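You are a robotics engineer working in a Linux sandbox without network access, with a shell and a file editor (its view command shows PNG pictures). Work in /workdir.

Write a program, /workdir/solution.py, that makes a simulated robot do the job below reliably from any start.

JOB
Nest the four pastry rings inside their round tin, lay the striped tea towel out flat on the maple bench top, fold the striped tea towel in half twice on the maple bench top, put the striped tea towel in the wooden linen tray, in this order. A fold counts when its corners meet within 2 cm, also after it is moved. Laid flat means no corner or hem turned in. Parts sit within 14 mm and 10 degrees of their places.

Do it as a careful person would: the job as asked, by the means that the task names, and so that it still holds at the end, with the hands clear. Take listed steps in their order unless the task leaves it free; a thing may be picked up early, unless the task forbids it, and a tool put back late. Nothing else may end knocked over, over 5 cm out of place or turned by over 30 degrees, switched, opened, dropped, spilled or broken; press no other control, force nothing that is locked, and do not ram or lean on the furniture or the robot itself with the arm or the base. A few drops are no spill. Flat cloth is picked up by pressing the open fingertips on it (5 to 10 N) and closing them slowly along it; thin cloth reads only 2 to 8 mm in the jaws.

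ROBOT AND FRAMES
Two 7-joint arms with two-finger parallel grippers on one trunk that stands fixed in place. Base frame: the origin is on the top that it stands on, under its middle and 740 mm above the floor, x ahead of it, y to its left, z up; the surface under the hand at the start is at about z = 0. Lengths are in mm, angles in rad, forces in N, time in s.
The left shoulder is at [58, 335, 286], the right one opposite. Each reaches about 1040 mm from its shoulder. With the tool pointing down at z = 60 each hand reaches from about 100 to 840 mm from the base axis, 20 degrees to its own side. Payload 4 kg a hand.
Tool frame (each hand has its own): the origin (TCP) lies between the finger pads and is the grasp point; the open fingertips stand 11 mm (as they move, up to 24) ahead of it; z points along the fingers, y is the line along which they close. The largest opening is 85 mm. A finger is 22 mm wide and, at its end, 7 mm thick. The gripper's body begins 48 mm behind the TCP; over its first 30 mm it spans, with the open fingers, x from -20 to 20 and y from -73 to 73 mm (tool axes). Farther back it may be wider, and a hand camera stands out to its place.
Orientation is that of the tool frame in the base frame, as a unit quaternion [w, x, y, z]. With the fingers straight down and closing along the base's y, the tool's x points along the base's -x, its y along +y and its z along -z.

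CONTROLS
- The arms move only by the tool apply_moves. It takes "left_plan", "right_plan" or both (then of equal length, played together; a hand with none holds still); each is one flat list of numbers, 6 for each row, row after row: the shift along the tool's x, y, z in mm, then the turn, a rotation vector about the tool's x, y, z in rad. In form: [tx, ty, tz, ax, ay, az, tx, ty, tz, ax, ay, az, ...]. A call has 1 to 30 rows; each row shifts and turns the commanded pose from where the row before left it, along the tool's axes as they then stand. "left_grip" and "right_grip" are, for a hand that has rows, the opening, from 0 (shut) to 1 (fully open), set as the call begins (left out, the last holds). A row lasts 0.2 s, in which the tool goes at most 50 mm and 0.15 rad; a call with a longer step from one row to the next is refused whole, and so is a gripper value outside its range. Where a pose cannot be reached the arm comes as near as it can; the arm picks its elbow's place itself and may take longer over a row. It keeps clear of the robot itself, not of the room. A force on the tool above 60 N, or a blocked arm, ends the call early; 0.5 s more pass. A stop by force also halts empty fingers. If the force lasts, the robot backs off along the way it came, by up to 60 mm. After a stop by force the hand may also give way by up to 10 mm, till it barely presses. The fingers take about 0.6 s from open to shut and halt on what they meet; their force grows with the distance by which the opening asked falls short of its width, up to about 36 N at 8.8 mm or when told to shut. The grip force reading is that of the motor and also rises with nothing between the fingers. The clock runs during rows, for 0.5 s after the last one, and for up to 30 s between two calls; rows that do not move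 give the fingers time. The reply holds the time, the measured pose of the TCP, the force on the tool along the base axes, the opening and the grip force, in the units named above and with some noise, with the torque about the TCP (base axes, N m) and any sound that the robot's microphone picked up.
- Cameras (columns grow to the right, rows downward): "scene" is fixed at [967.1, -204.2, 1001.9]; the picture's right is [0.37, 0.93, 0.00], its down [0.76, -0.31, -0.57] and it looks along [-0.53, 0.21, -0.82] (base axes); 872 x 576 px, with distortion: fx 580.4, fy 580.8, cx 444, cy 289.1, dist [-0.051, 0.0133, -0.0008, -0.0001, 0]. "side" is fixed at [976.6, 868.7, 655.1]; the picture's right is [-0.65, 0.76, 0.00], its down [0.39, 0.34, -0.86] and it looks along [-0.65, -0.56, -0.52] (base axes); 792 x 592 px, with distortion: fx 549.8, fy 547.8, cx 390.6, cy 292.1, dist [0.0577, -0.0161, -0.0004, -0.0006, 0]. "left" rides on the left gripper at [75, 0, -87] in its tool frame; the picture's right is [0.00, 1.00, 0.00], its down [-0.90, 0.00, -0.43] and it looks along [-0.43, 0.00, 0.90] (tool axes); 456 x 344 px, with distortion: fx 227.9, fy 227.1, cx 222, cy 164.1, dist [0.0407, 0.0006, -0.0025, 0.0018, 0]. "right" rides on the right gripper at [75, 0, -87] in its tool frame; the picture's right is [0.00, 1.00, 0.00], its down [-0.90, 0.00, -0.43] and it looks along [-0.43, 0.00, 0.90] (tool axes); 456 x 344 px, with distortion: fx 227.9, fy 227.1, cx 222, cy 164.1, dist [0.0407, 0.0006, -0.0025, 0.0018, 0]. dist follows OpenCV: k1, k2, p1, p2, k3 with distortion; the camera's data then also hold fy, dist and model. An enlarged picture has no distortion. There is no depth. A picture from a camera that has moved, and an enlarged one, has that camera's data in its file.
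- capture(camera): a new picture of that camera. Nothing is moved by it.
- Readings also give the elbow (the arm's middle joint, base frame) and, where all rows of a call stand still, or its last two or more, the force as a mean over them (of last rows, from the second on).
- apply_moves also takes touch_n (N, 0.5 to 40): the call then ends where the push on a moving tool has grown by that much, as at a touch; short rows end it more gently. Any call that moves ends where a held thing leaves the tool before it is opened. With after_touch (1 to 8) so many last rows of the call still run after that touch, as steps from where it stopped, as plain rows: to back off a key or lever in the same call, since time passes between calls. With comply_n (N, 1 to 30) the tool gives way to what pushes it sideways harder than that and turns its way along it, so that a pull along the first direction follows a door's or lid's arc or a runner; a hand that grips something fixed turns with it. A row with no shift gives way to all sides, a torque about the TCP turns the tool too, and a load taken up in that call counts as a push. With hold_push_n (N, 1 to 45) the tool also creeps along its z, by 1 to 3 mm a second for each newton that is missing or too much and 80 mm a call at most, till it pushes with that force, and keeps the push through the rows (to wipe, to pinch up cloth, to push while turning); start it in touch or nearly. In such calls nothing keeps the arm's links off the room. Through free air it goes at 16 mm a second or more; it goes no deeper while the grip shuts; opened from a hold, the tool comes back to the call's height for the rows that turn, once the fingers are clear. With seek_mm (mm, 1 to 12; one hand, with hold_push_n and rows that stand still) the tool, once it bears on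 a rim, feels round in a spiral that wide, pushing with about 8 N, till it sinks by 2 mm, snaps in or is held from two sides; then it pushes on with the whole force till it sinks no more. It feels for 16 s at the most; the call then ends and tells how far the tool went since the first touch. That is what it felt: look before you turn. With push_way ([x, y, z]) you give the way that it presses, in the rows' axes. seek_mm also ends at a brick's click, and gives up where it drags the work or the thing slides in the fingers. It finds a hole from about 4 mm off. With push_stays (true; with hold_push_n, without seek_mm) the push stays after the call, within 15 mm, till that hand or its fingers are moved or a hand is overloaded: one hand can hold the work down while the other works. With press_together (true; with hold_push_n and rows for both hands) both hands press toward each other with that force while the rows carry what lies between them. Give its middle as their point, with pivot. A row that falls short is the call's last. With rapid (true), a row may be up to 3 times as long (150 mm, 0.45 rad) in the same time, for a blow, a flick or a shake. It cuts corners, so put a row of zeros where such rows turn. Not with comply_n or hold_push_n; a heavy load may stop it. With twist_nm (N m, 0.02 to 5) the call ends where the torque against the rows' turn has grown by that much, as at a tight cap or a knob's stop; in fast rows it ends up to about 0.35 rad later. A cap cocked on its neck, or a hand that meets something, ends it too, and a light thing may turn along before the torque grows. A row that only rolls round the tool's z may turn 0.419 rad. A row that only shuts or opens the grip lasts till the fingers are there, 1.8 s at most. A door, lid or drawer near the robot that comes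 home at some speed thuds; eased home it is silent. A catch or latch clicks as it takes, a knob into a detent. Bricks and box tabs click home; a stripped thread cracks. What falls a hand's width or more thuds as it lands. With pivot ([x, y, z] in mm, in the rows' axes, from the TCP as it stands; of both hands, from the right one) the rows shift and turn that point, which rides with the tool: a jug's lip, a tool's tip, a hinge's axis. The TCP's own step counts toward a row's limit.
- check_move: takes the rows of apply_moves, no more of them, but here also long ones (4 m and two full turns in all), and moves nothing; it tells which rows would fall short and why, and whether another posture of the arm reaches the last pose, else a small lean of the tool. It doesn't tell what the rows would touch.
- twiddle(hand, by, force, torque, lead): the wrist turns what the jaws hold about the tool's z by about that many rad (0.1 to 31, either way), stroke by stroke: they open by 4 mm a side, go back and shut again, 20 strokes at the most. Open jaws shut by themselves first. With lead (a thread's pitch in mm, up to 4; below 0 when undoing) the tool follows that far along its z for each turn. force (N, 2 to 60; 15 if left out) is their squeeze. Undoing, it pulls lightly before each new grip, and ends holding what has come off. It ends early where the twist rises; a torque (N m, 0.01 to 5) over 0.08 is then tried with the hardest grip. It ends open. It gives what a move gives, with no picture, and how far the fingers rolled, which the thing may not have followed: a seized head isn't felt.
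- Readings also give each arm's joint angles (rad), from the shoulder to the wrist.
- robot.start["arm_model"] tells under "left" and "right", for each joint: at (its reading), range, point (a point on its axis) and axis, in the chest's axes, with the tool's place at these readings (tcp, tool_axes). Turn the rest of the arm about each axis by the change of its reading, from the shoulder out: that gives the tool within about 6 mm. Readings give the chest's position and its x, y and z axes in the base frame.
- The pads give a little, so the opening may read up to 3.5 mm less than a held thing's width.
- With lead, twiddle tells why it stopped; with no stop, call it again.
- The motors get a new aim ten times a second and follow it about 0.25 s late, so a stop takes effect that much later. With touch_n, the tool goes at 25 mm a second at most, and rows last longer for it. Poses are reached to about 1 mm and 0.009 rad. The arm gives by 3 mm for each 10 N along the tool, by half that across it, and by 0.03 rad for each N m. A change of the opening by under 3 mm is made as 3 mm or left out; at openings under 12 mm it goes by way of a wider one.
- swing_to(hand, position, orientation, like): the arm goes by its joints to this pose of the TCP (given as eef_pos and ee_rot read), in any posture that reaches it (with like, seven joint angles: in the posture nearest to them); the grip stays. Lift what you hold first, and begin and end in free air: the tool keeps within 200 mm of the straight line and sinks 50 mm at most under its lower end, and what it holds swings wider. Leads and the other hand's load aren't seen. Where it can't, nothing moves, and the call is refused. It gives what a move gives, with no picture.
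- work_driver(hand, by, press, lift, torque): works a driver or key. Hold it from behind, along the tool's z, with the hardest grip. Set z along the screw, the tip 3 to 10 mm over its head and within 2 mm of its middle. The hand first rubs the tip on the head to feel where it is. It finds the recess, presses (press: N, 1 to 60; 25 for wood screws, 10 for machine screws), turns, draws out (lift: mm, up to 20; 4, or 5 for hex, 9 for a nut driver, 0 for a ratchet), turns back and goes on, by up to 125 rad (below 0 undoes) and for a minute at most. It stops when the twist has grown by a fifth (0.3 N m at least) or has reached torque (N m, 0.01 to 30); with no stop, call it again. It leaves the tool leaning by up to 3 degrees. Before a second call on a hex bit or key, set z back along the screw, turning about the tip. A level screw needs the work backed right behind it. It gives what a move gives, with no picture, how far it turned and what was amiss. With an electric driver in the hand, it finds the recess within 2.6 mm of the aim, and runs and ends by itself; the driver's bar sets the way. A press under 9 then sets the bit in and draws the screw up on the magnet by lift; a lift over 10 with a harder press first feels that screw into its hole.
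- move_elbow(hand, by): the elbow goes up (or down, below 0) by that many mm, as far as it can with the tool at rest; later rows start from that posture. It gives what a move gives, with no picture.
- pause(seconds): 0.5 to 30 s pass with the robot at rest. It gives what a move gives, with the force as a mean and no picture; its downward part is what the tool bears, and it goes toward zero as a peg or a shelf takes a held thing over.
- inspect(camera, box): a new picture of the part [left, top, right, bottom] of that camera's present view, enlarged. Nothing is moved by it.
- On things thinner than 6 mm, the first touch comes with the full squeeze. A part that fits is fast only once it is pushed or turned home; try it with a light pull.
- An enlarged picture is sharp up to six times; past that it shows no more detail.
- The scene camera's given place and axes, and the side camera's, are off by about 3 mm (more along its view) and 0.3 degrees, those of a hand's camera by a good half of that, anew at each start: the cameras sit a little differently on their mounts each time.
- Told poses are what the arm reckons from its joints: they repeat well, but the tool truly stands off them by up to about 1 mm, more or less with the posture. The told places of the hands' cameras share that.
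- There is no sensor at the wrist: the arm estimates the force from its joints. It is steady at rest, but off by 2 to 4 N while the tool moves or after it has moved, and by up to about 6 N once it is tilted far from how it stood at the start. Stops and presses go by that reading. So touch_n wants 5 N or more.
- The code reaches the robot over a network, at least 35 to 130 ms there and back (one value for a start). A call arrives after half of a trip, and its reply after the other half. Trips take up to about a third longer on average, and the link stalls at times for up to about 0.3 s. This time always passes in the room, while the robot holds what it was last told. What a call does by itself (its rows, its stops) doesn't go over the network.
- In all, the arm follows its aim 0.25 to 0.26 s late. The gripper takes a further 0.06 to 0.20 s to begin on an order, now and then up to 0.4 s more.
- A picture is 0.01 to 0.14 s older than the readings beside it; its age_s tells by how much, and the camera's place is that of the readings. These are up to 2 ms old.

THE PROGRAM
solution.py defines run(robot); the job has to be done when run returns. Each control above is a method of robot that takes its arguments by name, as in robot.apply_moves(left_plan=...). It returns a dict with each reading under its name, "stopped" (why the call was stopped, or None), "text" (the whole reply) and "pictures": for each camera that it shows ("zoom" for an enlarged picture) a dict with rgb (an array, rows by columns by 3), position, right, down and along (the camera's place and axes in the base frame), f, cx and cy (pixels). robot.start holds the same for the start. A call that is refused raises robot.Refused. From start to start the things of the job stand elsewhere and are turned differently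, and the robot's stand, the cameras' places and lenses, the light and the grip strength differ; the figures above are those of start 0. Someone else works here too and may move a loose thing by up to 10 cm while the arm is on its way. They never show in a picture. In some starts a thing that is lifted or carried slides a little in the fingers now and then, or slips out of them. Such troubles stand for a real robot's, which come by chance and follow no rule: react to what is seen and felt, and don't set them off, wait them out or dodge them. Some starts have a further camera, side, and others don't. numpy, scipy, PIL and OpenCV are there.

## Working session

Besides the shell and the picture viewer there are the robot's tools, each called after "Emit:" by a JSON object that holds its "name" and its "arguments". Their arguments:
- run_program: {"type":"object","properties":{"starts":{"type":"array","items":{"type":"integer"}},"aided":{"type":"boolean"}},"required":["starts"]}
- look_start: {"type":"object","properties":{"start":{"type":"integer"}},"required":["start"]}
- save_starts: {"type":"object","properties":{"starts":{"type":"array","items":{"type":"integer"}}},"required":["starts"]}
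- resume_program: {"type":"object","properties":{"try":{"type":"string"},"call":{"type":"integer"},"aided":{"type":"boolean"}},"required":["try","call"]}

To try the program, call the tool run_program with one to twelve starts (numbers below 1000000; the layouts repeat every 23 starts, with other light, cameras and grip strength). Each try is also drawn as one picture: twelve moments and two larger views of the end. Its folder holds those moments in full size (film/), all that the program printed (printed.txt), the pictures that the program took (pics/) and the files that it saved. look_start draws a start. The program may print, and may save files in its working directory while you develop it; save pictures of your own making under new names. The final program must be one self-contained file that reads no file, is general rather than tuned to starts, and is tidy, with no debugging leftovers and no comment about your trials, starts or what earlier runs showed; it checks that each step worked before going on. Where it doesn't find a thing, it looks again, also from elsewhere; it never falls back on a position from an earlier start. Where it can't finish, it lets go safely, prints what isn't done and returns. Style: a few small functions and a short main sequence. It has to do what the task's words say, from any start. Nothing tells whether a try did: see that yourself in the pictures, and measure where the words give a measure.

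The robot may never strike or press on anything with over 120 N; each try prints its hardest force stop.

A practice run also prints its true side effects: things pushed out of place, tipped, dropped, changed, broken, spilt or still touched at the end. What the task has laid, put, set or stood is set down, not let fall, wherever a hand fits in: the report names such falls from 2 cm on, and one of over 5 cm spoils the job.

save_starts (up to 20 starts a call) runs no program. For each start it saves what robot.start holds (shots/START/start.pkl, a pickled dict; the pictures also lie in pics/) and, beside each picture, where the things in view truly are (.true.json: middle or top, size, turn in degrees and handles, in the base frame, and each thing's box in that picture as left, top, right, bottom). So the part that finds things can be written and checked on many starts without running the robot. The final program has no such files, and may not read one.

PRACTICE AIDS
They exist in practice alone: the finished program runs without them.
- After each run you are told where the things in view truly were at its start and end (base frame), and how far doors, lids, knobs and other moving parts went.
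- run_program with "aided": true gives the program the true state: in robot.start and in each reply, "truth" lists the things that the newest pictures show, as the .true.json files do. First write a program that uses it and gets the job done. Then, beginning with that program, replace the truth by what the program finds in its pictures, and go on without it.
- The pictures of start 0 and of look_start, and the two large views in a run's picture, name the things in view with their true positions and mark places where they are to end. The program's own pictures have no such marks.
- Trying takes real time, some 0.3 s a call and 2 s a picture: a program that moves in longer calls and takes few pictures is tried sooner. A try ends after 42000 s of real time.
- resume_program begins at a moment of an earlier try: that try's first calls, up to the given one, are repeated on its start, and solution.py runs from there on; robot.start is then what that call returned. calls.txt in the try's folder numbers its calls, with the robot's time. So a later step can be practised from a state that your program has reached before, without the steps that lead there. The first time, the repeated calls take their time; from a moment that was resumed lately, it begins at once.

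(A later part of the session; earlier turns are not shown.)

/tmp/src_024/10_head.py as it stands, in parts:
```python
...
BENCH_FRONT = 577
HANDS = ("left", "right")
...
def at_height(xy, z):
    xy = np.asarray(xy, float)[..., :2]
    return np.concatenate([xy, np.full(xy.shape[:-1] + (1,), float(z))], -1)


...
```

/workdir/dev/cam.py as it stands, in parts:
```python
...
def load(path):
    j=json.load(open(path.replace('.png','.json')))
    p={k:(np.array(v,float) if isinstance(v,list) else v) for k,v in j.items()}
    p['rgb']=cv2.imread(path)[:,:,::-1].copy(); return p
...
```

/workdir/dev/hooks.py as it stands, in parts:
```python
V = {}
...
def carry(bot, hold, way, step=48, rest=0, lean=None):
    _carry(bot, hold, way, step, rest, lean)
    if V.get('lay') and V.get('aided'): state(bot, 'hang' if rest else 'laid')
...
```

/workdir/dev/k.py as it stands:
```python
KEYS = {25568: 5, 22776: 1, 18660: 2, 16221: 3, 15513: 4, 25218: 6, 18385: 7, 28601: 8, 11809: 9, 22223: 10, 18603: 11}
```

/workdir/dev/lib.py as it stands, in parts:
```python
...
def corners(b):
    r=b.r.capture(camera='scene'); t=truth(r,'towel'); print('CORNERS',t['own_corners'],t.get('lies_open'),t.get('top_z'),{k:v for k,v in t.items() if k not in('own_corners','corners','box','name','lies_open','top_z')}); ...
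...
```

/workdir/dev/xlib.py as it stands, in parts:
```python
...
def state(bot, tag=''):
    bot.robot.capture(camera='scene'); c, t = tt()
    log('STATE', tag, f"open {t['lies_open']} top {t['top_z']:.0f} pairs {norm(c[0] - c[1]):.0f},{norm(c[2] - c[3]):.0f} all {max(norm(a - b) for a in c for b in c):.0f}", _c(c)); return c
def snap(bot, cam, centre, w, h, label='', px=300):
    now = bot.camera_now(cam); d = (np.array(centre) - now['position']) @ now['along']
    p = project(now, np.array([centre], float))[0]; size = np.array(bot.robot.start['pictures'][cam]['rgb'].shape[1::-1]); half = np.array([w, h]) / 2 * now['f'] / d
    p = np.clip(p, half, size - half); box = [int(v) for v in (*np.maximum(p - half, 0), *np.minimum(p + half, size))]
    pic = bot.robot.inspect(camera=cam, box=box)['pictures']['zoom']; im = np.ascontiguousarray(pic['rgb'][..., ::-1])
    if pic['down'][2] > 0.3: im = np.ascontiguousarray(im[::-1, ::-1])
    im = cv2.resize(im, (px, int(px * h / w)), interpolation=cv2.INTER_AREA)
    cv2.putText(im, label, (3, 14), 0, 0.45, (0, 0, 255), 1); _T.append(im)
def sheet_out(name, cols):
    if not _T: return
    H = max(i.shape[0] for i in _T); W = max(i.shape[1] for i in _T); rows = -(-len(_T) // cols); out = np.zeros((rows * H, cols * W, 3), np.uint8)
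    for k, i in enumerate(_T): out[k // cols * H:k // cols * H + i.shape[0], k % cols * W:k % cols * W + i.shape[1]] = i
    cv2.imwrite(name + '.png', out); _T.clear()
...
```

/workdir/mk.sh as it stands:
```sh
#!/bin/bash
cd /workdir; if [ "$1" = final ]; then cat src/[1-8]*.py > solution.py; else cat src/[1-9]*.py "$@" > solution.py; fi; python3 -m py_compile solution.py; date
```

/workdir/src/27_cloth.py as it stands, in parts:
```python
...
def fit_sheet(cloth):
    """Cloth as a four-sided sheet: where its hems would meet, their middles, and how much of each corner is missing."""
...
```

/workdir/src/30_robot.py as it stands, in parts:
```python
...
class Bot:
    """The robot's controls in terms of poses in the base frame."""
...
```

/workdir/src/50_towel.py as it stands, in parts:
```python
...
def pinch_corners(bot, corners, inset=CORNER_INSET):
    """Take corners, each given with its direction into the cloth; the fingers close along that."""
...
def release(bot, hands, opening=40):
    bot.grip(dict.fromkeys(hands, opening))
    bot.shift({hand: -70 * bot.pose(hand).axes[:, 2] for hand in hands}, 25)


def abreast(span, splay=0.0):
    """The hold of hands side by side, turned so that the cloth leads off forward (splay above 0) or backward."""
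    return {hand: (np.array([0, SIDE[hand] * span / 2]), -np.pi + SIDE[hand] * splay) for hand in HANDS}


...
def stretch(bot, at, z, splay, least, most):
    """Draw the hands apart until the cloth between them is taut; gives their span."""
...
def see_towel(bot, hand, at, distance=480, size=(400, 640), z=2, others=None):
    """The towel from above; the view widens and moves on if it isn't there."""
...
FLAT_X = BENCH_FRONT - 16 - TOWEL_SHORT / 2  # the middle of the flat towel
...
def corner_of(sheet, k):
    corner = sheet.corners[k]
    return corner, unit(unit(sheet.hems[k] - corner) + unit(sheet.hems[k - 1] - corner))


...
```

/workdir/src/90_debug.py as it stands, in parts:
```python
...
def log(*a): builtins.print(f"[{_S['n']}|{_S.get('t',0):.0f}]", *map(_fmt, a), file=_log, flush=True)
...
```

View /workdir/v/a.png

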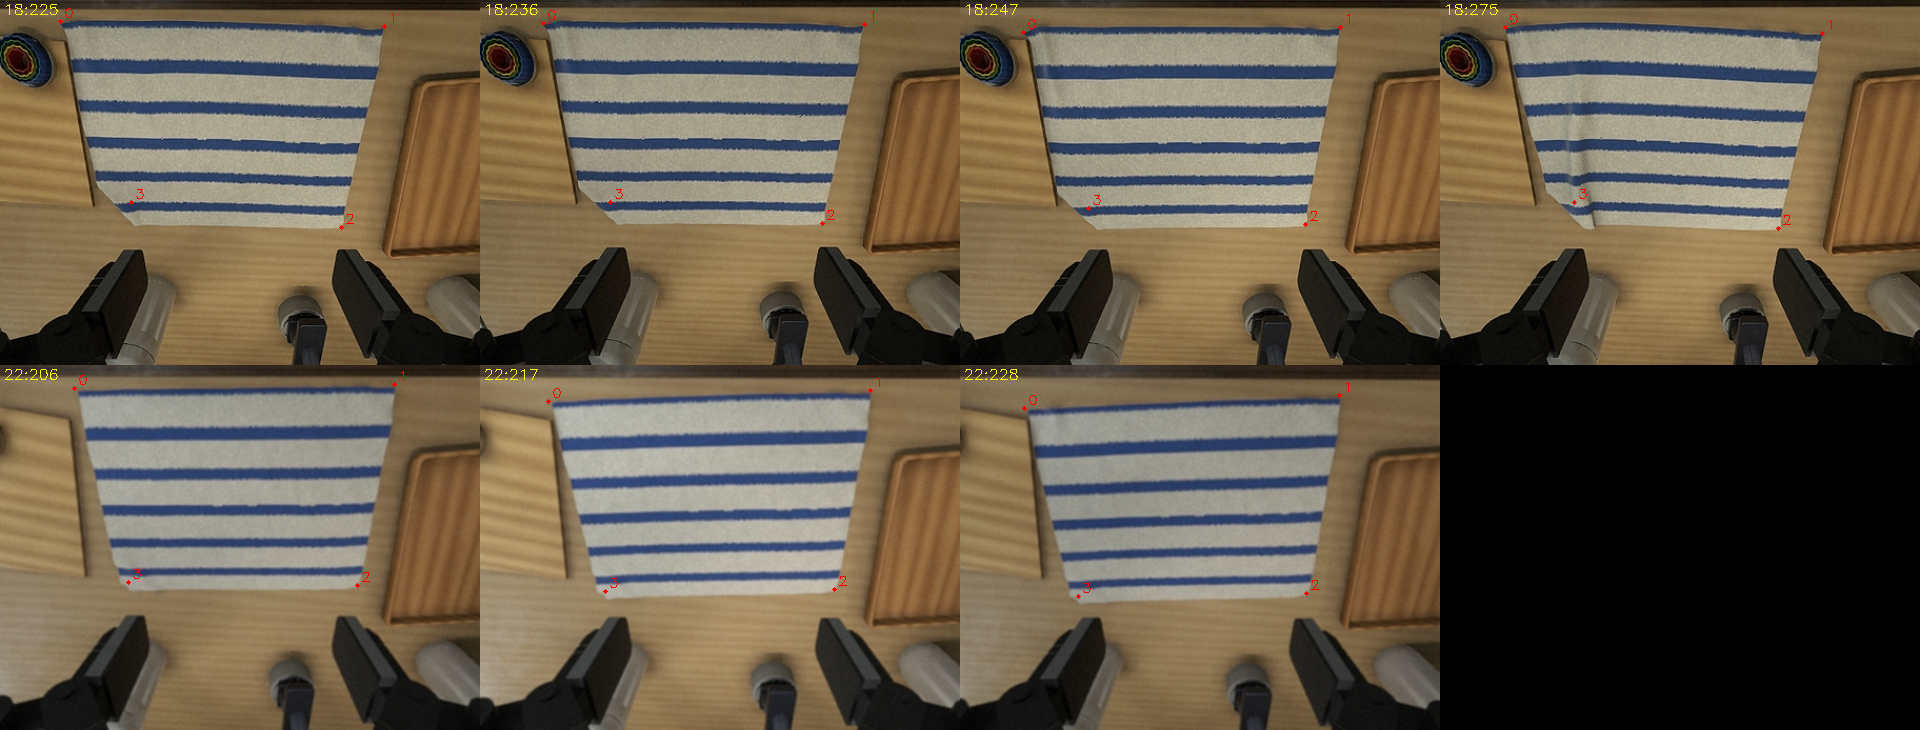

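```bash
cd /workdir; python3 dev/sum2.py 025 "STAGE room" "STAGE flat" | cut -c1-900; for s in 18 22; do grep -E "SEEN" runs/025_start$s/log.txt | cut -c1-230 | head -9; done
```

```text
2: |slide_tray |spread_towel #148 o0.21 |diagonal l2.4 #162 o0.24 r3.2 |long_hem span 444 #177 o0.48 #183 o0.54 r0.0 r1.9 |inward span 352 #213 o0.92 m[4,24,27,4] l[333,443,280,472] |outward l2.4 r2.4 span 408 #232 o0.85 |draw |slide_cloth #241 o1.0 m[6,3,3,6] l[332,469,319,475] |draw |slide_cloth #250 o1.0 m[5,1,5,9] l[327,469,335,473] |draw |slide_cloth #259 o1.0 m[6,2,5,9] l[329,469,335,475] |draw |slide_cloth #268 o1.0 m[6,3,4,8] l[329,469,335,475] |draw |slide_cloth #277 o1.0 m[7,2,5,8] l[328,469,335,475] |draw |slide_cloth #286 o0.99 m[6,2,3,8] l[327,470,334,474] @404
3: |slide_tray |spread_towel #132 o0.21 |diagonal l2.9 #146 o0.24 r2.9 |long_hem span 462 #161 o0.45 #167 o0.48 r1.9 |inward span 354 #186 o0.86 |outward l0.0 r2.4 l2.4 span 397 #216 o0.79 |draw |slide_cloth #225 o1.0 m[3,3,3,6] l[336,472,336,472] @328
6: |spread_towel #123 o0.21 |diagonal l2.3 #137 o0.22 r3.9 |long_hem span 411 #152 o0.5 #158 o0.53 r2.1 |inward span 376 #177 o0.96 m[1,20,6,1] l[338,436,326,465] |outward l2.1 r2.8 span 396 #196 o0.84 |draw |slide_cloth #205 o1.0 m[5,5,2,7] l[336,471,335,471] @300
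11: |slide_tray |spread_towel #169 o0.19 |diagonal l2.3 #183 o0.24 r3.2 |long_hem span 437 #198 o0.55 #204 o0.65 r1.2 r2.3 |inward span 359 #234 o0.94 m[2,12,11,5] l[333,419,304,471] |outward l2.3 r2.3 span 403 #253 o0.85 |draw |slide_cloth #262 o0.99 m[3,5,3,6] l[336,469,335,470] |draw |slide_cloth #271 o1.0 m[4,6,3,9] l[336,471,335,472] |draw |slide_cloth #280 o1.0 m[4,4,5,8] l[332,470,337,471] @384
12: |spread_towel #124 o0.2 |diagonal l2.6 #138 o0.24 r3.6 |long_hem span 414 #153 o0.48 #159 o0.51 r2.0 |inward span 359 #178 o0.96 m[1,20,6,3] l[332,436,327,469] |outward l0.0 r2.3 l2.6 jamjam span 394 #212 o0.78 |draw |slide_cloth #221 o1.0 m[0,1,3,5] l[327,476,331,467] |draw |slide_cloth #230 o1.0 m[1,2,2,3] l[329,476,330,466] |draw |slide_cloth #239 o1.0 m[2,3,2,4] l[335,474,330,467] |draw |slide_cloth #248 o1.0 m[2,3,2,4] l[335,474,330,468] |draw |slide_cloth #257 o1.0 m[3,2,2,3] l[335,474,330,468] |draw |slide_cloth #266 o1.0 m[3,2,2,3] l[335,474,329,468] |draw |slide_cloth #275 o1.0 m[2,3,2,4] l[336,473,329,468] @391
15: |spread_towel #140 o0.21 |diagonal l2.3 #154 o0.22 r3.3 |long_hem span 430 #169 o0.5 #175 o0.61 r0.0 r2.6 |inward span 357 #205 o0.94 m[1,22,3,3] l[334,435,285,470] |outward l2.0 r2.3 span 404 #224 o0.86 |draw |slide_cloth #233 o1.0 m[4,4,6,5] l[324,473,335,472] |draw |slide_cloth #242 o1.0 m[4,4,7,4] l[331,472,333,469] |draw |slide_cloth #251 o1.0 m[4,5,6,4] l[331,473,333,469] |draw |slide_cloth #260 o1.0 m[4,4,7,4] l[331,475,333,469] |draw |slide_cloth #269 o1.0 m[4,4,7,5] l[332,474,333,470] |draw |slide_cloth #278 o1.0 m[4,4,6,5] l[331,473,332,471] |draw |slide_cloth #287 o1.0 m[4,4,7,5] l[332,473,333,471] |draw |slide_cloth #296 o1.0 m[5,5,6,5] l[335,473,333,470] |draw |slide_cloth #305 o1.0 m[5,5,7,4] l[336,473,333,470] |draw |slide_cloth #314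 o1.0 m[5,3,7,4] l[335,473,333,471] |draw |slide_cloth #323 o1.0 m[6,4,7,4] l[335,472,332,471] |draw |slide_cloth SWING #334 o1.0 m[5,4,6,
16: |slide_tray |spread_towel #149 o0.2 |diagonal l2.4 #163 o0.25 r2.4 |long_hem span 480 #178 o0.52 #184 o0.56 r2.0 |inward span 370 #203 o0.96 m[1,10,7,5] l[335,424,328,470] |outward l1.6 r2.8 span 415 |set_cloth_down !Beginning again with the towel: the towel slipped out of the fingers |spread_towel #228 o0.26 |diagonal l4.0 jam |set_cloth_down !Beginning again with the towel: the towel hangs doubled |spread_towel #256 o0.26 |diagonal l4.4 jamjam |set_cloth_down !Beginning again with the towel: the towel hangs doubled |spread_towel #286 o0.22 |diagonal l3.2 #300 o0.23 r8.0 jamjam |long_hem span 416 #319 o0.49 #324 o0.54 l0.0 l4.0 jamjam |set_cloth_down !Not done, because the fingers did not get hold of a corner of the towel: towel real 1578.48
18: |slide_tray |spread_towel #132 o0.2 |diagonal l2.5 #146 o0.22 r3.6 |long_hem span 469 #161 o0.48 #167 o0.53 r2.0 |inward span 363 #186 o0.86 |outward l1.1 r2.5 l2.0 span 395 #216 o0.78 |draw |slide_cloth #225 o0.98 m[2,16,3,4] l[340,431,333,467] |smooth_corner1 #236 o0.98 m[2,23,2,4] l[339,441,334,464] |smooth_corner1 #247 o0.99 m[3,24,4,3] l[340,448,335,457] |outward l2.5 r2.5 span 393 #266 o0.83 |draw |slide_cloth #275 o0.96 m[5,22,4,4] l[332,428,334,469] |smooth_corner1 #286 o0.96 m[4,31,3,4] l[329,438,333,470] |smooth_corner1 #297 o0.96 m[4,32,3,4] l[327,448,334,469] |outward l2.8 r2.8 span 401 #316 o0.82 |draw |slide_cloth #325 o0.99 m[5,22,4,6] l[336,452,335,469] |smooth_corner1 #336 o0.99 m[4,26,4,6] l[338,452,333,471] |smooth_corner1 #347 o0.98 m[5,30,5,6] l[336,455,335,474] |outward l2.0 r2.8 span 408 |set_cloth_down !Not done, because the towel would not lie flat: towel rea
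19: |spread_towel #123 o0.22 |diagonal l2.3 #137 o0.33 r2.3 |long_hem span 481 #152 o0.53 #158 o0.57 r1.5 |inward |set_cloth_down !Beginning again with the towel: stopped in row 9 (right hand): the held thing left t |spread_towel #182 o0.21 |diagonal l3.0 |set_cloth_down !Beginning again with the towel: the towel hangs doubled |spread_towel #208 o0.2 |diagonal l5.7 |set_cloth_down !Beginning again with the towel: the towel hangs doubled |spread_towel #234 o0.24 |diagonal l6.8 jamjam |set_cloth_down !Beginning again with the towel: the towel hangs doubled |spread_towel #264 o0.2 |diagonal l8.4 jamjam |set_cloth_down !Beginning again with the towel: the towel hangs doubled |spread_towel #294 o0.17 |diagonal l9.9 jamjam |set_cloth_down !Beginning again with the towel: the towel slipped out of the fingers |spread_towel #316 o0.18 |diagonal l3.4 #330 o0.19 r4.2 |long_hem span 339 #345 o0.25 #
20: |spread_towel #123 o0.21 |diagonal l2.4 #137 o0.19 r3.5 |long_hem span 447 #152 o0.47 #158 o0.52 r2.0 |inward span 359 #177 o0.96 m[2,16,10,8] l[332,429,328,478] |outward l0.0 r3.3 l2.9 span 401 #207 o0.78 |draw |slide_cloth #216 o1.0 m[3,6,2,11] l[330,474,335,469] |smooth_corner3 #227 o1.0 m[3,5,4,7] l[330,470,339,476] |draw |slide_cloth #236 o1.0 m[3,6,3,5] l[334,469,336,472] @319
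21: |slide_tray |spread_towel #132 o0.2 |diagonal l2.4 #146 o0.21 r3.2 |long_hem span 440 #161 o0.49 #167 o0.53 r2.4 |inward span 370 #186 o0.96 m[0,16,8,4] l[335,435,326,473] |outward l2.4 r2.7 span 406 #205 o0.84 |draw |slide_cloth #214 o1.0 m[5,2,4,6] l[335,475,333,474] @297
22: |spread_towel #124 o0.2 |diagonal l2.3 #138 o0.22 r3.5 |long_hem span 445 #153 o0.47 #159 o0.54 r2.0 |inward span 398 #178 o0.96 m[2,26,16,2] l[330,440,323,473] |outward l2.3 r2.3 span 403 #197 o0.82 |draw |slide_cloth #206 o0.98 m[5,14,8,4] l[334,473,333,469] |smooth_corner1 #217 o1.0 m[4,12,7,6] l[334,474,333,477] |smooth_corner1 #228 o1.0 m[5,13,8,5] l[334,475,333,471] |outward l2.3 r2.3 span 400 #247 o0.82 |draw |slide_cloth #256 o0.99 m[4,13,8,4] l[333,475,335,471] |smooth_corner1 #267 o1.0 m[3,12,9,4] l[335,475,333,475] |smooth_corner1 #278 o1.0 m[6,11,8,3] l[334,474,333,468] |outward l0.0 r2.3 l3.1 span 394 #308 o0.76 |draw |slide_cloth #317 o0.99 m[3,11,8,3] l[331,475,335,471] |smooth_corner1 #328 o0.99 m[3,13,8,4] l[333,477,335,474] |smooth_corner1 #339 o1.0 m[4,14,8,4] l[335,477,333,480] |outward l2.3 r2.7 jamjam span 412 #362 o0.84 |draw |slide_cloth |set_cloth_down !Not d
[132|157] SEEN open 0.2 top 64 area 0.21 miss [2,1,12,3] len [136,158,294,96] pairs 156,225 all 310 T [[353,207,1],[237,103,2],[345,110,31],[495,275,1]] S [[409,293],[287,238],[229,98],[481,248]]
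[146|186] SEEN open 0.22 top 313 area 0.12 miss [1,0,0,23] len [152,113,110,109] pairs 331,364 all 406 T [[410,401,36],[471,78,1],[409,127,4],[402,371,274]] S [[479,209],[333,252],[334,139],[442,130]]
[161|210] SEEN open 0.48 top 73 area 0.37 miss [8,1,22,0] len [65,402,261,404] pairs 308,410 all 474 T [[411,179,1],[532,-101,42],[297,37,1],[529,373,33]] S [[564,367],[500,354],[286,15],[540,-36]]
[167|216] SEEN open 0.53 top 72 area 0.36 miss [0,1,2,2] len [78,309,265,381] pairs 328,406 all 466 T [[405,187,1],[580,-90,15],[300,38,1],[528,373,33]] S [[531,283],[457,305],[302,37],[530,-98]]
[186|250] SEEN open 0.86 top 29 area 0.90 miss [1,18,9,3] len [322,445,282,468] pairs 468,427 all 527 T [[568,373,9],[550,-95,2],[302,-82,6],[255,342,1]] S [[568,374],[248,359],[270,-85],[551,-94]]
[216|302] SEEN open 0.78 top 19 area 0.75 miss [1,12,2,0] len [244,430,260,470] pairs 451,445 all 530 T [[601,374,-81],[579,-76,-63],[318,-67,1],[390,372,1]] S [[577,392],[337,367],[317,-62],[576,-78]]
[225|319] SEEN open 0.98 top 18 area 1.00 miss [2,16,3,4] len [340,431,333,467] pairs 463,415 all 570 T [[562,396,15],[559,-67,4],[225,-63,1],[277,349,1]] S [[566,397],[230,371],[225,-60],[558,-69]]
[236|334] SEEN open 0.98 top 14 area 1.01 miss [2,23,2,4] len [339,441,334,464] pairs 462,422 all 567 T [[558,396,14],[558,-66,4],[226,-63,1],[271,357,1]] S [[563,396],[226,382],[225,-60],[558,-68]]
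[247|350] SEEN open 0.99 top 15 area 1.00 miss [3,24,4,3] len [340,448,335,457] pairs 457,428 all 563 T [[548,398,15],[556,-59,4],[225,-63,1],[264,363,1]] S [[557,397],[219,387],[222,-61],[557,-61]]
[124|143] SEEN open 0.2 top 68 area 0.23 miss [1,3,2,18] len [222,134,189,181] pairs 146,234 all 310 T [[351,211,1],[263,95,1],[372,109,34],[483,313,2]] S [[466,309],[260,228],[260,96],[444,130]]
[138|167] SEEN open 0.22 top 315 area 0.09 miss [1,1,43,158] len [157,133,322,162] pairs 315,366 all 399 T [[419,370,47],[432,59,1],[383,103,3],[398,347,275]] S [[479,185],[328,228],[337,100],[492,347]]
[153|191] SEEN open 0.47 top 81 area 0.26 miss [36,8,6,7] len [104,264,208,410] pairs 292,412 all 457 T [[418,149,1],[526,-120,34],[305,-9,7],[526,337,36]] S [[564,391],[480,341],[381,99],[552,-19]]
[159|196] SEEN open 0.54 top 77 area 0.36 miss [0,1,1,25] len [74,327,260,396] pairs 290,411 all 448 T [[414,154,1],[535,-109,12],[306,-8,7],[525,338,36]] S [[531,259],[460,279],[306,-9],[533,-137]]
[178|226] SEEN open 0.96 top 28 area 0.98 miss [2,26,16,2] len [330,440,323,473] pairs 472,403 all 535 T [[560,373,6],[553,-99,7],[261,-71,1],[253,332,1]] S [[560,371],[232,349],[231,-91],[553,-101]]
[197|256] SEEN open 0.82 top 10 area 0.80 miss [0,13,7,0] len [255,469,266,466] pairs 455,450 all 540 T [[597,348,-64],[587,-107,-60],[316,-108,1],[337,342,1]] S [[577,353],[322,357],[311,-111],[576,-113]]
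[206|272] SEEN open 0.98 top 8 area 1.01 miss [5,14,8,4] len [334,473,333,469] pairs 462,453 all 573 T [[563,355,5],[568,-107,5],[239,-117,1],[246,336,1]] S [[564,356],[230,352],[233,-120],[566,-112]]
[217|287] SEEN open 1.0 top 7 area 1.03 miss [4,12,7,6] len [334,474,333,477] pairs 469,457 all 573 T [[549,370,5],[563,-99,6],[233,-108,1],[230,349,1]] S [[550,372],[217,363],[229,-110],[562,-105]]
[228|302] SEEN open 1.0 top 8 area 1.02 miss [5,13,8,5] len [334,475,333,471] pairs 461,456 all 567 T [[540,373,6],[558,-88,6],[228,-101,1],[219,355,1]] S [[540,376],[206,370],[224,-104],[557,-94]]
```

```bash
cd /workdir; for s in 6 20 21 3 11; do echo "== $s"; awk '/STEP fold_along/{f=1} f&&/(SEEN|STATE|PINCH)/{print; n++} n>=4{exit}' runs/025_start$s/log.txt | cut -c1-200; awk '/STEP fold_across/{f=1} f&&/(SEEN)/{print; exit}' runs/025_start$s/log.txt | cut -c1-220; done; ls runs/025_start3/*.png runs/025_start3/pics | head -20
```

```text
== 6
[254|384] PINCH l3.9/36 r5.3/29 
[259|389] STATE hang open 0.08 top 194 pairs 5,18 all 30 [[158,21,33],[163,23,32],[136,21,46],[144,31,34]]
[261|392] STATE laid open 0.25 top 36 pairs 7,10 all 10 [[197,15,2],[203,12,1],[198,12,10],[196,19,3]]
[276|412] SEEN open 0.26 top 25 area 0.27 miss [2,4,5,2] len [169,243,167,237] pairs 7,10 all 11 T [[196,14,2],[203,12,1],[197,11,9],[195,19,3]] S [[401,215],[235,249],[194,9],[359,-18]]
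[244|369] SEEN open 0.5 top 12 area 0.51 miss [1,0,3,5] len [333,236,330,235] pairs 3,6 all 334 T [[561,-3,1],[559,-5,2],[227,-8,3],[229,-3,1]] S [[562,226],[228,226],[232,-10],[561,-10]]
== 20
[266|370] PINCH l4.4/22 r5.5/16 
[271|375] STATE hang open 0.07 top 196 pairs 5,14 all 37 [[162,22,32],[165,20,35],[130,23,45],[137,29,34]]
[273|378] STATE laid open 0.25 top 37 pairs 11,12 all 14 [[197,13,2],[207,9,1],[199,8,12],[194,15,3]]
[288|397] SEEN open 0.26 top 19 area 0.27 miss [3,5,6,1] len [170,241,175,236] pairs 11,12 all 14 T [[197,13,2],[207,9,1],[199,8,12],[194,15,3]] S [[402,212],[236,246],[190,9],[362,-20]]
[256|350] SEEN open 0.5 top 12 area 0.52 miss [0,0,1,6] len [335,237,334,238] pairs 5,8 all 333 T [[563,-5,1],[561,-9,3],[230,-12,8],[230,-8,1]] S [[564,224],[230,226],[231,-11],[564,-13]]
== 21
[263|376] PINCH l4.4/22 r3.2/27 
[268|380] STATE hang open 0.08 top 196 pairs 12,39 all 47 [[148,24,29],[159,20,33],[119,22,57],[139,43,31]]
[270|383] STATE laid open 0.25 top 38 pairs 10,17 all 17 [[194,21,2],[203,16,1],[201,15,6],[195,31,4]]
[283|402] SEEN open 0.27 top 24 area 0.27 miss [5,1,8,2] len [166,240,173,243] pairs 10,17 all 18 T [[195,21,2],[204,16,1],[201,15,6],[195,31,3]] S [[409,216],[247,252],[193,18],[362,-22]]
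[253|359] SEEN open 0.51 top 14 area 0.51 miss [1,1,2,1] len [333,236,329,239] pairs 8,7 all 337 T [[565,-4,1],[562,-8,7],[228,-11,4],[229,-5,1]] S [[563,230],[230,225],[233,-11],[562,-9]]
== 3
[274|406] PINCH l4.1/28 r3.1/24 
[279|410] STATE hang open 0.09 top 192 pairs 13,16 all 49 [[177,39,24],[178,33,36],[136,22,45],[146,28,34]]
[281|414] STATE laid open 0.26 top 35 pairs 20,12 all 28 [[207,38,1],[222,25,1],[195,16,2],[207,19,1]]
[296|433] SEEN open 0.28 top 35 area 0.28 miss [3,4,4,5] len [177,235,171,238] pairs 20,11 all 28 T [[207,38,1],[222,25,1],[195,16,2],[206,19,1]] S [[416,212],[243,246],[195,16],[363,-20]]
[264|391] SEEN open 0.52 top 14 area 0.52 miss [0,0,3,0] len [336,237,334,237] pairs 9,7 all 339 T [[566,-3,1],[563,-10,5],[227,-10,2],[229,-3,1]] S [[563,228],[227,228],[229,-9],[563,-9]]
== 11
[310|436] PINCH l4.3/20 r3.2/25 
[315|441] STATE hang open 0.08 top 196 pairs 8,23 all 35 [[162,24,37],[168,20,40],[134,22,48],[144,35,32]]
[317|444] STATE laid open 0.25 top 37 pairs 16,18 all 28 [[197,20,1],[211,12,1],[196,14,6],[190,30,1]]
[331|465] SEEN open 0.27 top 24 area 0.27 miss [6,3,11,1] len [166,242,176,236] pairs 17,18 all 28 T [[197,20,1],[212,12,1],[197,14,7],[191,30,1]] S [[406,213],[245,252],[188,16],[360,-19]]
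[300|415] SEEN open 0.51 top 14 area 0.51 miss [0,1,2,6] len [331,238,335,237] pairs 8,8 all 338 T [[565,-2,1],[560,-7,4],[227,-11,3],[231,-4,1]] S [[563,226],[232,227],[230,-11],[565,-11]]
runs/025_start3/exp.png
runs/025_start3/film.png

runs/025_start3/pics:
000_left.json
000_left.png
000_right.json
000_right.png
000_scene.json
000_scene.png
000_side.json
000_side.png
003_left.json
003_left.png
004_zoom.json
004_zoom.png
005_right.json
005_right.png
006_zoom.json
006_zoom.png
```

```bash
cd /workdir; cat dev/q3.py | cut -c1-220; python3 dev/sum2.py 023 "STAGE flat" "zzz" 0,1,4,5,7,8 | cut -c1-420 | head -60
```

```text
V = {}
_find_cloth = find_cloth
def find_cloth(picture, z):
    cl = _find_cloth(picture, z)
    try:
        c, t = tt(); s = fit_sheet(cl)
        gap = max(norm(a - b) for a in c for b in c)
        log('SEEN', f"open {t['lies_open']} top {t['top_z']:.0f} area {cloth_area(cl) / TOWEL_LONG / TOWEL_SHORT:.2f} miss {_c(s.missing)} len {_c(side_lengths(s))} pairs {norm(c[0] - c[1]):.0f},{norm(c[2] - c[3]):.0f} a
    except Exception as e: log('SEEN ?', repr(e))
    return cl
def own(bot, label):
    if V.get('snap'):
        for h in HANDS: snap(bot, h, tips_of(bot.pose(h)), 110, 90, label + f' {h[0]} w{bot.opening(h)}', 250)
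_squeeze = squeeze
def squeeze(bot, hands):
    w = [bot.opening(h) for h in hands]; n = _S['n']; r = _squeeze(bot, hands)
    log('PINCH', *[f"{h[0]}{a:.0f}>{bot.opening(h)}/{bot.readings[h + '_grasp_force']:.0f}" for h, a in zip(hands, w)], 'jam' * ((_S['n'] - n - 3) // 2)); own(bot, 'pinch'); return r
_lay_doubled = lay_doubled
def lay_doubled(bot, hold, length, ridge, way, turn, floor=0, run_up=35, lean=0):
    carry(bot, hold, [(ridge - way * (length + run_up), floor + length + 20, turn)], 35, rest=4)
    state(bot, 'hang')
    _carry = globals()['carry']; first = [1]
    globals()['carry'] = lambda *a, **k: first.pop() if first else _carry(*a, **k)
    try: _lay_doubled(bot, hold, length, ridge, way, turn, floor, run_up, lean)
    finally: globals()['carry'] = _carry
    state(bot, f'laid{lean}')
def _step(name):
    f = globals()[name]
    def g(*a, **k):
        log('STEP', name); r = f(*a, **k)
        if name == 'stretch': log('span', r)
        return r
    globals()[name] = g
for _n in ('take_diagonal', 'take_long_hem', 'lay_inward', 'lay_outward', 'draw_into_place', 'fold_across', 'fold_along', 'move_folded', 'slide_tray', 'stretch', 'set_cloth_down'): _step(_n)
_trace('measure_wooden', lambda a: 'linen tray' if a[1] == 'right' else 'drying')
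def profile(bot, sheet, label):
    at = sheet.corners[3] - [45, 0]; bot.park(['left'])
    bot.move('right', fingertips('right', at + [0, -95], 120, -1.5 * np.pi, 85, np.array([0, 0.35])), fingertips('right', at + [0, -75], 50, -1.5 * np.pi, 85, np.array([0, 0.35])), grip=85, rest=1)
    snap(bot, 'right', at_height(at, 8), 140, 70, label, 400); bot.rise(['right'], 150)
CREASES = [(80, 8, 8, 1), (80, 8, 10, 0), (58, 8, 8, 1), (58, 8, 10, 0)]
def _run(robot):
    bot = Bot(robot); bot.calibrate(); bot.park(HANDS)
    k = KEYS.get(int(abs(sum(robot.start['pictures']['scene']['position'])) * 10), 0)
    V.update(f1=((42, 8), (38, 8))[k // 4 % 2], f2=((42, 8), (42, 12), (38, 10))[k % 3], leans=(0, 0.55), crease=CREASES[k % 4]); log('gap', V)
    try: nest_rings(bot)
    except Trouble as e: print(e)
    log('STAGE rings')
    bench = Bench(bot); bench.make_room(); y = bench.middle; log('STAGE room', y)
    for _ in range(3):
        try: sheet = spread_towel(bot, y); break
        except Trouble as e:
            print(e); set_cloth_down(bot, y)
            if _S['t'] > 420: return
    else: return
    log('STAGE flat')
    try:
        sheet = fold_across(bot, sheet, np.array([FLAT_X, np.clip(80, y - 100, y + 100)]))
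        V.update(snap=1, outer=1); middle = np.array([365., 145])
        sheet = fold_along(bot, sheet, middle); log('STAGE folded'); profile(bot, sheet, 'folded')
        if _S['t'] < 450:
            move_folded(bot, sheet, Rect(middle, 0, None), 0, 0)
            sheet = fit_sheet(see_towel(bot, "left", middle, 330, (270, 340), 7)); profile(bot, sheet, 'moved')
        V.update(outer=0, snap=0); bot.park(['left'])
        tray = bench.bring_tray()
        move_folded(bot, sheet, Rect(tray.at, tray.angle - np.pi / 2, None), TRAY_FLOOR, TRAY_HEIGHT)
        see_towel(bot, "right", tray.at, 400, (340, 340), 12); log('STAGE tray', tray)
        bench.restore(); bot.park(HANDS)
    finally:
        if _T:
            rows = [np.hstack([cv2.resize(i, (int(i.shape[1] * 200 / i.shape[0]), 200)) for i in _T])]; cv2.imwrite('exp.png', rows[0])
0: {f1:[42,8],f2:[42,8],leans:[0,0.55],crease:[80,8,8,1]} |fold_across l9>2.4 r9>2.4 hang z[34,38,32,35] laid0:335(-6,-1,4 -335,-6,2 -334,1,1) 
   #231 o0.5 top14 l[332,239,336,235] p7,7 a335 (-6,-1,4 -335,-6,2 -334,1,1) |fold_along l10>3.2 r11>2.4 hang z[1,36,34,1] laid0:120(-34,-63,1 -40,-81,2 -84,31,1) hang z[1,34,33,1] laid0.55:158(-31,-91,1 -31,-106,2 -100,36,1) 
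   #258 o0.3 top43 l[172,275,156,231] p96,158 a158 (-31,-91,1 -31,-106,2 -100,36,1) |move_folded l16>4.3 r15>4.9 hang z[1,33,37,1] laid0:193(-69,-121,1 -69,-137,2 -132,45,1) 
   #287 o0.29 top51 l[174,270,146,227] p140,193 a193 (-71,-121,1 -70,-138,2 -132,45,1) |slide_tray |move_folded l16>5.1 r15>5.1 jamjam real 5586.55
1: {f1:[42,8],f2:[42,12],leans:[0,0.55],crease:[80,8,10,0]} |fold_across l6>2.4 r7>2.4 hang z[33,35,35,36] laid0:334(-7,-6,1 -334,-9,5 -333,-4,1) 
   #257 o0.51 top14 l[335,238,333,235] p9,6 a334 (-7,-6,1 -334,-9,5 -333,-4,1) |fold_along l8>2.0 r7>3.2 hang z[35,46,50,36] laid0:26(20,-3,1 -1,-7,10 -6,1,2) hang z[33,45,50,37] laid0.55:29(22,0,1 6,9,11 -1,18,3) 
   #284 o0.27 top36 l[166,246,169,243] p22,13 a30 (22,-1,1 6,10,11 -1,18,3) |move_folded l15>6.4 r11>6.9 jam hang z[14,31,38,17] laid0:37(24,-4,2 16,10,11 -1,23,3) 
   #315 o0.27 top35 l[168,245,167,244] p24,24 a37 (24,-4,2 17,10,11 -1,23,3) |slide_tray |move_folded l11>6.0 r13>8.0 jamjam hang z[19,37,64,39] laid0:45(-7,-44,7 7,-39,18 21,-21,9) 
   #357 o0.26 top37 l[223,167,244,163] p45,24 a45 (-8,-44,7 7,-37,16 22,-20,9) |slide_tray real 6340.19
4: {f1:[42,8],f2:[38,10],leans:[0,0.55],crease:[58,8,10,0]} |fold_across l7>2.5 r6>2.5 hang z[33,37,31,32] laid0:338(-3,-3,7 -338,-9,2 -334,0,1) 
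   #258 o0.51 top14 l[332,237,335,236] p7,10 a338 (-3,-3,7 -338,-9,2 -334,0,1) |fold_along l8>2.8 r8>2.8 hang z[34,55,35,33] laid0:40(30,-3,1 -9,0,2 -9,6,1) hang z[36,55,37,33] laid0.55:36(27,-1,1 -8,5,3 -8,9,1) 
   #285 o0.26 top33 l[167,244,158,229] p27,4 a36 (27,-1,1 -8,5,3 -8,9,1) |move_folded l13>3.5 r12>4.8 hang z[47,59,40,41] laid0:36(18,4,1 -11,25,4 -9,24,2) 
   #312 o0.27 top26 l[153,254,162,228] p18,3 a36 (18,3,1 -9,27,4 -7,26,2) |slide_tray |move_folded l11>2.8 r6>4.8 hang z[33,16,44,46] laid0:32(8,6,7 32,3,12 21,-6,11) 
   #348 o0.27 top49 l[229,162,232,180] p12,15 a32 (7,5,7 32,3,12 20,-6,11) |slide_tray real 5474.35
5: {f1:[42,8],f2:[38,10],leans:[0,0.55],crease:[58,8,8,1]} |fold_across l7>2.5 r6>2.5 hang z[33,35,31,34] laid0:335(-3,-5,6 -335,-9,3 -334,-2,1) 
   #274 o0.5 top13 l[335,236,334,235] p8,6 a335 (-3,-5,6 -335,-9,3 -334,-3,1) |fold_along l6>3.1 r8>3.1 hang z[35,41,37,35] laid0:27(21,-2,1 -4,-10,5 -4,-3,3) hang z[33,39,35,34] laid0.55:22(20,-1,1 0,-9,6 -2,-2,2) 
   #301 o0.26 top20 l[168,240,169,234] p20,8 a22 (20,-1,1 0,-9,6 -2,-2,2) |slide_tray |move_folded l13>7.3 r11>5.3 jamjam hang z[10,9,48,30] laid0:29(14,-6,7 1,-1,9 28,9,8) 
   #341 o0.23 top33 l[229,151,232,143] p16,27 a29 (14,-7,7 2,1,9 28,9,8) |slide_tray real 5913.35
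7: {f1:[42,8],f2:[42,8],leans:[0,0.55],crease:[58,8,10,0]} |fold_across l8>2.3 r9>2.3 hang z[33,37,35,36] laid0:333(-2,-4,10 -332,-5,4 -333,0,1) 
   #265 o0.52 top15 l[336,237,332,237] p9,7 a334 (-3,-4,10 -333,-6,4 -334,0,1) |fold_along l9>4.0 r8>3.1 hang z[34,40,38,36] laid0:20(17,-1,1 -1,-6,6 -3,0,2) hang z[34,38,37,35] laid0.55:14(13,1,1 2,-5,7 -1,1,2) 
   #292 o0.26 top19 l[168,241,168,240] p13,8 a14 (13,1,1 2,-5,7 -1,1,2) |move_folded l12>8.0 r12>4.8 jamjam hang z[22,6,41,29] laid0:27(3,15,1 -14,18,7 -15,22,3) 
   #323 o0.25 top39 l[175,256,136,241] p14,6 a26 (2,14,1 -16,17,8 -16,21,3) |slide_tray |move_folded l13>4.4 r14>5.2 hang z[80,64,70,61] laid0:35(1,-15,7 23,5,11 27,9,7) 
   #359 o0.23 top38 l[214,159,243,161] p23,7 a45 (-4,-23,7 24,6,12 27,9,7) |slide_tray real 5616.76
8: {f1:[38,8],f2:[42,12],leans:[0,0.55],crease:[80,8,8,1]} |fold_across l6>2.4 r7>2.4 hang z[34,37,34,35] laid0:334(1,-7,3 -333,-6,8 -333,4,1) 
   #282 o0.51 top15 l[332,237,336,238] p7,12 a334 (1,-7,3 -333,-6,8 -333,4,1) |fold_along l8>3.6 r8>4.8 hang z[34,33,38,33] laid0:19(6,1,1 -5,-11,10 -5,2,4) hang z[35,33,37,32] laid0.55:15(3,1,1 -3,-9,11 -4,3,3) 
   #309 o0.25 top26 l[168,243,168,240] p4,14 a15 (3,1,1 -3,-9,11 -4,3,3) |move_folded l14>8.4 r16>8.4 jamjam hang z[37,30,36,33] laid0:20(13,7,1 -3,-4,5 -3,6,3) 
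   #342 o0.25 top27 l[150,240,165,245] p12,11 a17 (11,2,1 -2,-2,11 -3,6,4) |slide_tray |move_folded l14>7.2 r14>11.2 jamjam hang z[41,38,42,39] laid0:12(3,-1,7 -2,5,16 5,3,9) 
   #384 o0.25 top29 l[240,158,239,162] p3,10 a11 (2,-1,7 -1,5,16 6,3,9) |slide_tray real 5992.85
```

```bash
cd /workdir; cat > dev/r1.py <<'EOF'
def _run(robot):
    bot = Bot(robot); V.update(aided=1)
    y = 125
    def peek(label, k=3):
        c = state(bot, label); snap(bot, 'scene', c[k] + [0, -20, 20], 160, 140, label, 330)
    try:
        sheet = fit_sheet(see_towel(bot, "left", (FLAT_X, y))); y = sheet.hems.mean(0)[1]
        snap(bot, 'left', at_height(sheet.corners[1], 2), 120, 100, 'before', 330)
        pinch_corners(bot, {"left": corner_of(sheet, 0), "right": corner_of(sheet, 3)})
        hold = abreast(stretch(bot, (420, y), 360, -np.pi / 4, 350, 430), -np.pi / 4)
        carry(bot, hold, [((400, y), 380, 0)], rest=5)
        peek('hang')
        bot.robot.pause(seconds=5); peek('hang 5s')
        carry(bot, hold, [((200, y), 350, 0)], rest=4)
        peek('near')
        carry(bot, hold, [((x, y), z, 0) for x, z in ((230, 305), (330, 245))], 35, 1)
        peek('landed')
        carry(bot, hold, [((x, y), z, 0) for x, z in ((440, 150), (545, 55), (BENCH_FRONT + 25, 8))], 35)
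        release(bot, HANDS)
        sheet = fit_sheet(see_towel(bot, "left", (FLAT_X, y)))
        snap(bot, 'left', at_height(sheet.corners[1], 2), 120, 100, 'after', 330)
    finally: sheet_out('exp', 3)
EOF
./mk.sh dev/xlib.py dev/k.py dev/hooks.py dev/r1.py; grep -n "" runs/025_start22/calls.txt | sed -n '226,231p' | cut -c1-120
```

```text
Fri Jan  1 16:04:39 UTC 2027
226:226 299.5 s apply_moves
227:227 302.0 s apply_moves
228:228 302.0 s inspect
229:229 305.8 s apply_moves
230:230 308.4 s apply_moves
231:231 309.3 s apply_moves
```

Emit:
{"name": "resume_program", "arguments": {"try": "025_start22", "call": 228, "aided": true}}

```text
start 22: the program ran to its end; ended at 345 s after 38 calls; force stops 0; side effects: none; picture: runs/026_start22/film.png
truly, at the start (base frame, mm): shallow round tin middle [508.0, 513.0, 17.0], turned 87.0 degrees; red pastry ring middle [411.0, 540.0, 24.0], turned -99.0 degrees; yellow pastry ring middle [339.0, 469.0, 24.0], turned -70.0 degrees; green pastry ring middle [358.0, 603.0, 21.0], turned 163.0 degrees; blue pastry ring middle [373.0, 383.0, 21.0], turned 68.0 degrees; striped tea towel middle [361.0, 181.0, 24.0], its own corners [[351.0, 211.0, 1.0], [263.0, 95.0, 1.0], [372.0, 109.0, 34.0], [483.0, 313.0, 2.0]], 20% lying open; wooden linen tray top [330.0, -294.0, 6.0], turned 94.0 degrees; long drying board middle [408.0, 490.0, 5.0], turned 81.0 degrees
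truly, at the end (base frame, mm): shallow round tin middle [508.0, 513.0, 17.0], turned 87.0 degrees; red pastry ring middle [509.0, 511.0, 27.0], turned -63.0 degrees; yellow pastry ring middle [509.0, 513.0, 27.0], turned -119.0 degrees; green pastry ring middle [508.0, 512.0, 27.0], turned 142.0 degrees; blue pastry ring middle [510.0, 513.0, 27.0], turned 22.0 degrees; striped tea towel middle [486.0, 118.0, -7.0], its own corners [[303.0, 329.0, 1.0], [410.0, -115.0, 1.0], [606.0, -62.0, -111.0], [598.0, 335.0, -35.0]], 77% lying open; maple bench top top [182.0, 130.0, 0.0], turned 90.0 degrees; wooden linen tray top [330.0, -294.0, 6.0], turned 94.0 degrees; wooden linen tray middle [330.0, -294.0, 15.0], turned 94.0 degrees
truly, parts that move: small pan clasp turns from 0 (shut) to 90 (open) degrees: 90 at the start, 90 to 90 on the way, 90 at the end; cream bakery box lid flap turns from 90 (shut) to 0 (open) degrees: 0 at the start, 0 to 0 on the way, 0 at the end; cream bakery box right lid wing turns from 90 (shut) to 0 (open) degrees: 0 at the start, 0 to 0 on the way, 0 at the end; cream bakery box lid turns from 90 (shut) to 0 (open) degrees: 0 at the start, 0 to 0 on the way, 0 at the end; cream bakery box right back ear turns from 90 (shut) to 0 (open) degrees: 0 at the start, 0 to 0 on the way, 0 at the end; cream bakery box back wall turns from 90 (shut) to 0 (open) degrees: -0 at the start, -0 to -0 on the way, -0 at the end; cream bakery box right side turns from 90 (shut) to 0 (open) degrees: 0 at the start, 0 to 0 on the way, 0 at the end; cream bakery box right front ear turns from 90 (shut) to 0 (open) degrees: -0 at the start, -0 to -0 on the way, -0 at the end
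```

```bash
cd /workdir; grep -E "SEEN|STATE|PINCH|span|PRINT" runs/026_start22/log.txt | cut -c1-200
```

```text
[3|303] SEEN open 1.0 top 8 area 0.05 miss [3,3,5,1] len [0,467,52,463] pairs 461,456 all 567 T [[540,373,6],[558,-88,6],[228,-101,1],[219,355,1]] S [[236,365],[236,365],[253,-101],[270,-97]]
[14|317] PINCH l2.0/24 r2.7/19 
[16|322] span 393.94
[18|324] STATE hang open 0.15 top 395 pairs 414,426 all 531 [[396,329,60],[441,-79,112],[384,-92,383],[405,333,378]]
[21|329] STATE hang 5s open 0.15 top 395 pairs 409,426 all 530 [[394,329,61],[454,-72,112],[384,-92,383],[405,333,378]]
[24|332] STATE near open 0.14 top 367 pairs 414,423 all 536 [[193,329,25],[237,-79,78],[185,-91,358],[203,331,344]]
[27|334] STATE landed open 0.32 top 260 pairs 429,423 all 494 [[217,327,1],[344,-83,1],[314,-90,248],[334,332,241]]
[34|344] SEEN open 0.77 top 17 area 0.05 miss [3,3,3,3] len [0,452,0,452] pairs 457,404 all 507 T [[303,329,1],[410,-115,1],[606,-62,-111],[598,335,-35]] S [[425,337],[425,337],[496,-107],[496,-107]]
```

View /workdir/runs/026_start22/exp.png

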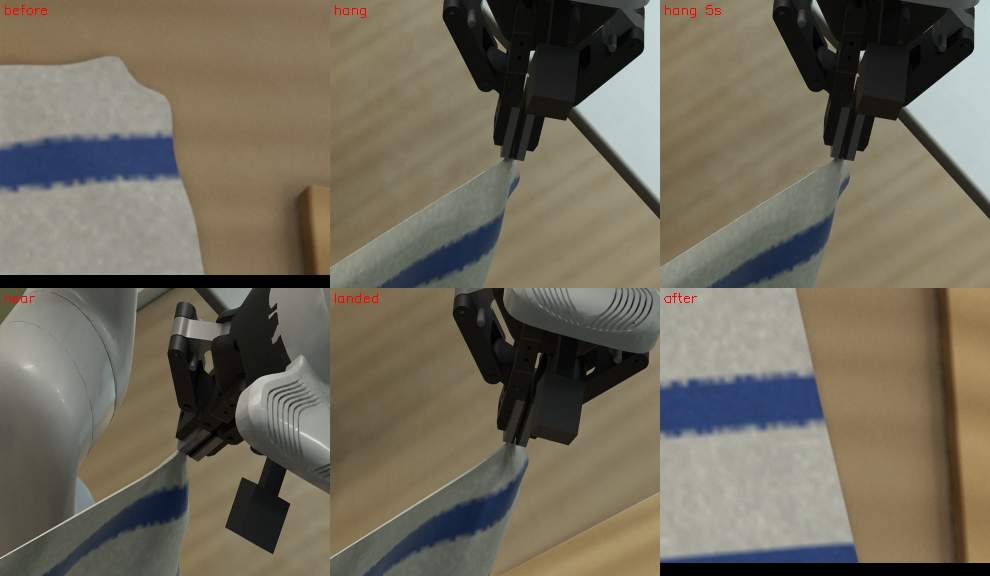

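```bash
cd /workdir; cat > dev/wood.py <<'EOF'
"""wood.py run -> dev/w.py with the wood colours and mount errors of that try"""
import sys,pickle,glob,re
run=sys.argv[1]; w={}
for f in sorted(glob.glob(f'/workdir/runs/{run}/p*.pkl')):
    p=pickle.load(open(f,'rb')); w.setdefault(p['camera'],[round(float(v),1) for v in p['wood']])
    if len(w)==3: break
m=[eval(re.findall(r'\[[^\[]*\]$',l.strip())[0]) for l in open(f'/workdir/runs/{run}/log.txt') if '< mount_error' in l]
open('/workdir/dev/w.py','w').write(f"def resumed(robot):\n    bot = Bot(robot); bot.wood = {{k: np.float32(v) for k, v in {w}.items()}}; bot.mounts = dict(zip(HANDS, np.array({m}))); return bot\n")
EOF
python3 dev/wood.py 025_start22; cat dev/w.py; sed -i 's/bot = Bot(robot); V.update/bot = resumed(robot); V.update/' dev/r1.py; ./mk.sh dev/xlib.py dev/k.py dev/hooks.py dev/w.py dev/r1.py
```

```text
def resumed(robot):
    bot = Bot(robot); bot.wood = {k: np.float32(v) for k, v in {'left': [147.0, 124.0, 89.0], 'right': [168.0, 141.0, 102.0], 'scene': [157.0, 137.0, 100.0]}.items()}; bot.mounts = dict(zip(HANDS, np.array([[0.2, -0.1, -0.7], [0.6, 1.8, -1.9]]))); return bot
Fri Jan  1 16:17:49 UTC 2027
```

Emit:
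{"name": "resume_program", "arguments": {"try": "025_start22", "call": 228, "aided": true}}

```text
start 22: the program ran to its end; ended at 361 s after 48 calls; force stops 0; side effects: none; picture: runs/027_start22/film.png
truly, at the start (base frame, mm): shallow round tin middle [508.0, 513.0, 17.0], turned 87.0 degrees; red pastry ring middle [411.0, 540.0, 24.0], turned -99.0 degrees; yellow pastry ring middle [339.0, 469.0, 24.0], turned -70.0 degrees; green pastry ring middle [358.0, 603.0, 21.0], turned 163.0 degrees; blue pastry ring middle [373.0, 383.0, 21.0], turned 68.0 degrees; striped tea towel middle [361.0, 181.0, 24.0], its own corners [[351.0, 211.0, 1.0], [263.0, 95.0, 1.0], [372.0, 109.0, 34.0], [483.0, 313.0, 2.0]], 20% lying open; wooden linen tray top [330.0, -294.0, 6.0], turned 94.0 degrees; long drying board middle [408.0, 490.0, 5.0], turned 81.0 degrees
truly, at the end (base frame, mm): shallow round tin middle [502.0, 495.0, 17.0], turned 83.0 degrees; red pastry ring middle [502.0, 494.0, 27.0], turned -67.0 degrees; yellow pastry ring middle [503.0, 495.0, 27.0], turned -123.0 degrees; green pastry ring middle [502.0, 494.0, 27.0], turned 138.0 degrees; blue pastry ring middle [503.0, 495.0, 27.0], turned 18.0 degrees; striped tea towel middle [485.0, 139.0, -9.0], its own corners [[589.0, 362.0, -80.0], [591.0, -94.0, -61.0], [323.0, -88.0, 1.0], [349.0, 368.0, 1.0]], 80% lying open; maple bench top top [182.0, 130.0, 0.0], turned 90.0 degrees; wooden linen tray top [330.0, -294.0, 6.0], turned 94.0 degrees; wooden linen tray middle [330.0, -294.0, 15.0], turned 94.0 degrees
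truly, parts that move: cream bakery box right front ear turns from 90 (shut) to 0 (open) degrees: -0 at the start, -0 to -0 on the way, -0 at the end; cream bakery box right lid wing turns from 90 (shut) to 0 (open) degrees: 0 at the start, 0 to 0 on the way, 0 at the end; cream bakery box right side turns from 90 (shut) to 0 (open) degrees: 0 at the start, 0 to 0 on the way, 0 at the end; cream bakery box right back ear turns from 90 (shut) to 0 (open) degrees: 0 at the start, 0 to 0 on the way, 0 at the end; small pan clasp turns from 0 (shut) to 90 (open) degrees: 90 at the start, 90 to 90 on the way, 90 at the end; cream bakery box lid flap turns from 90 (shut) to 0 (open) degrees: 0 at the start, 0 to 0 on the way, 0 at the end
```

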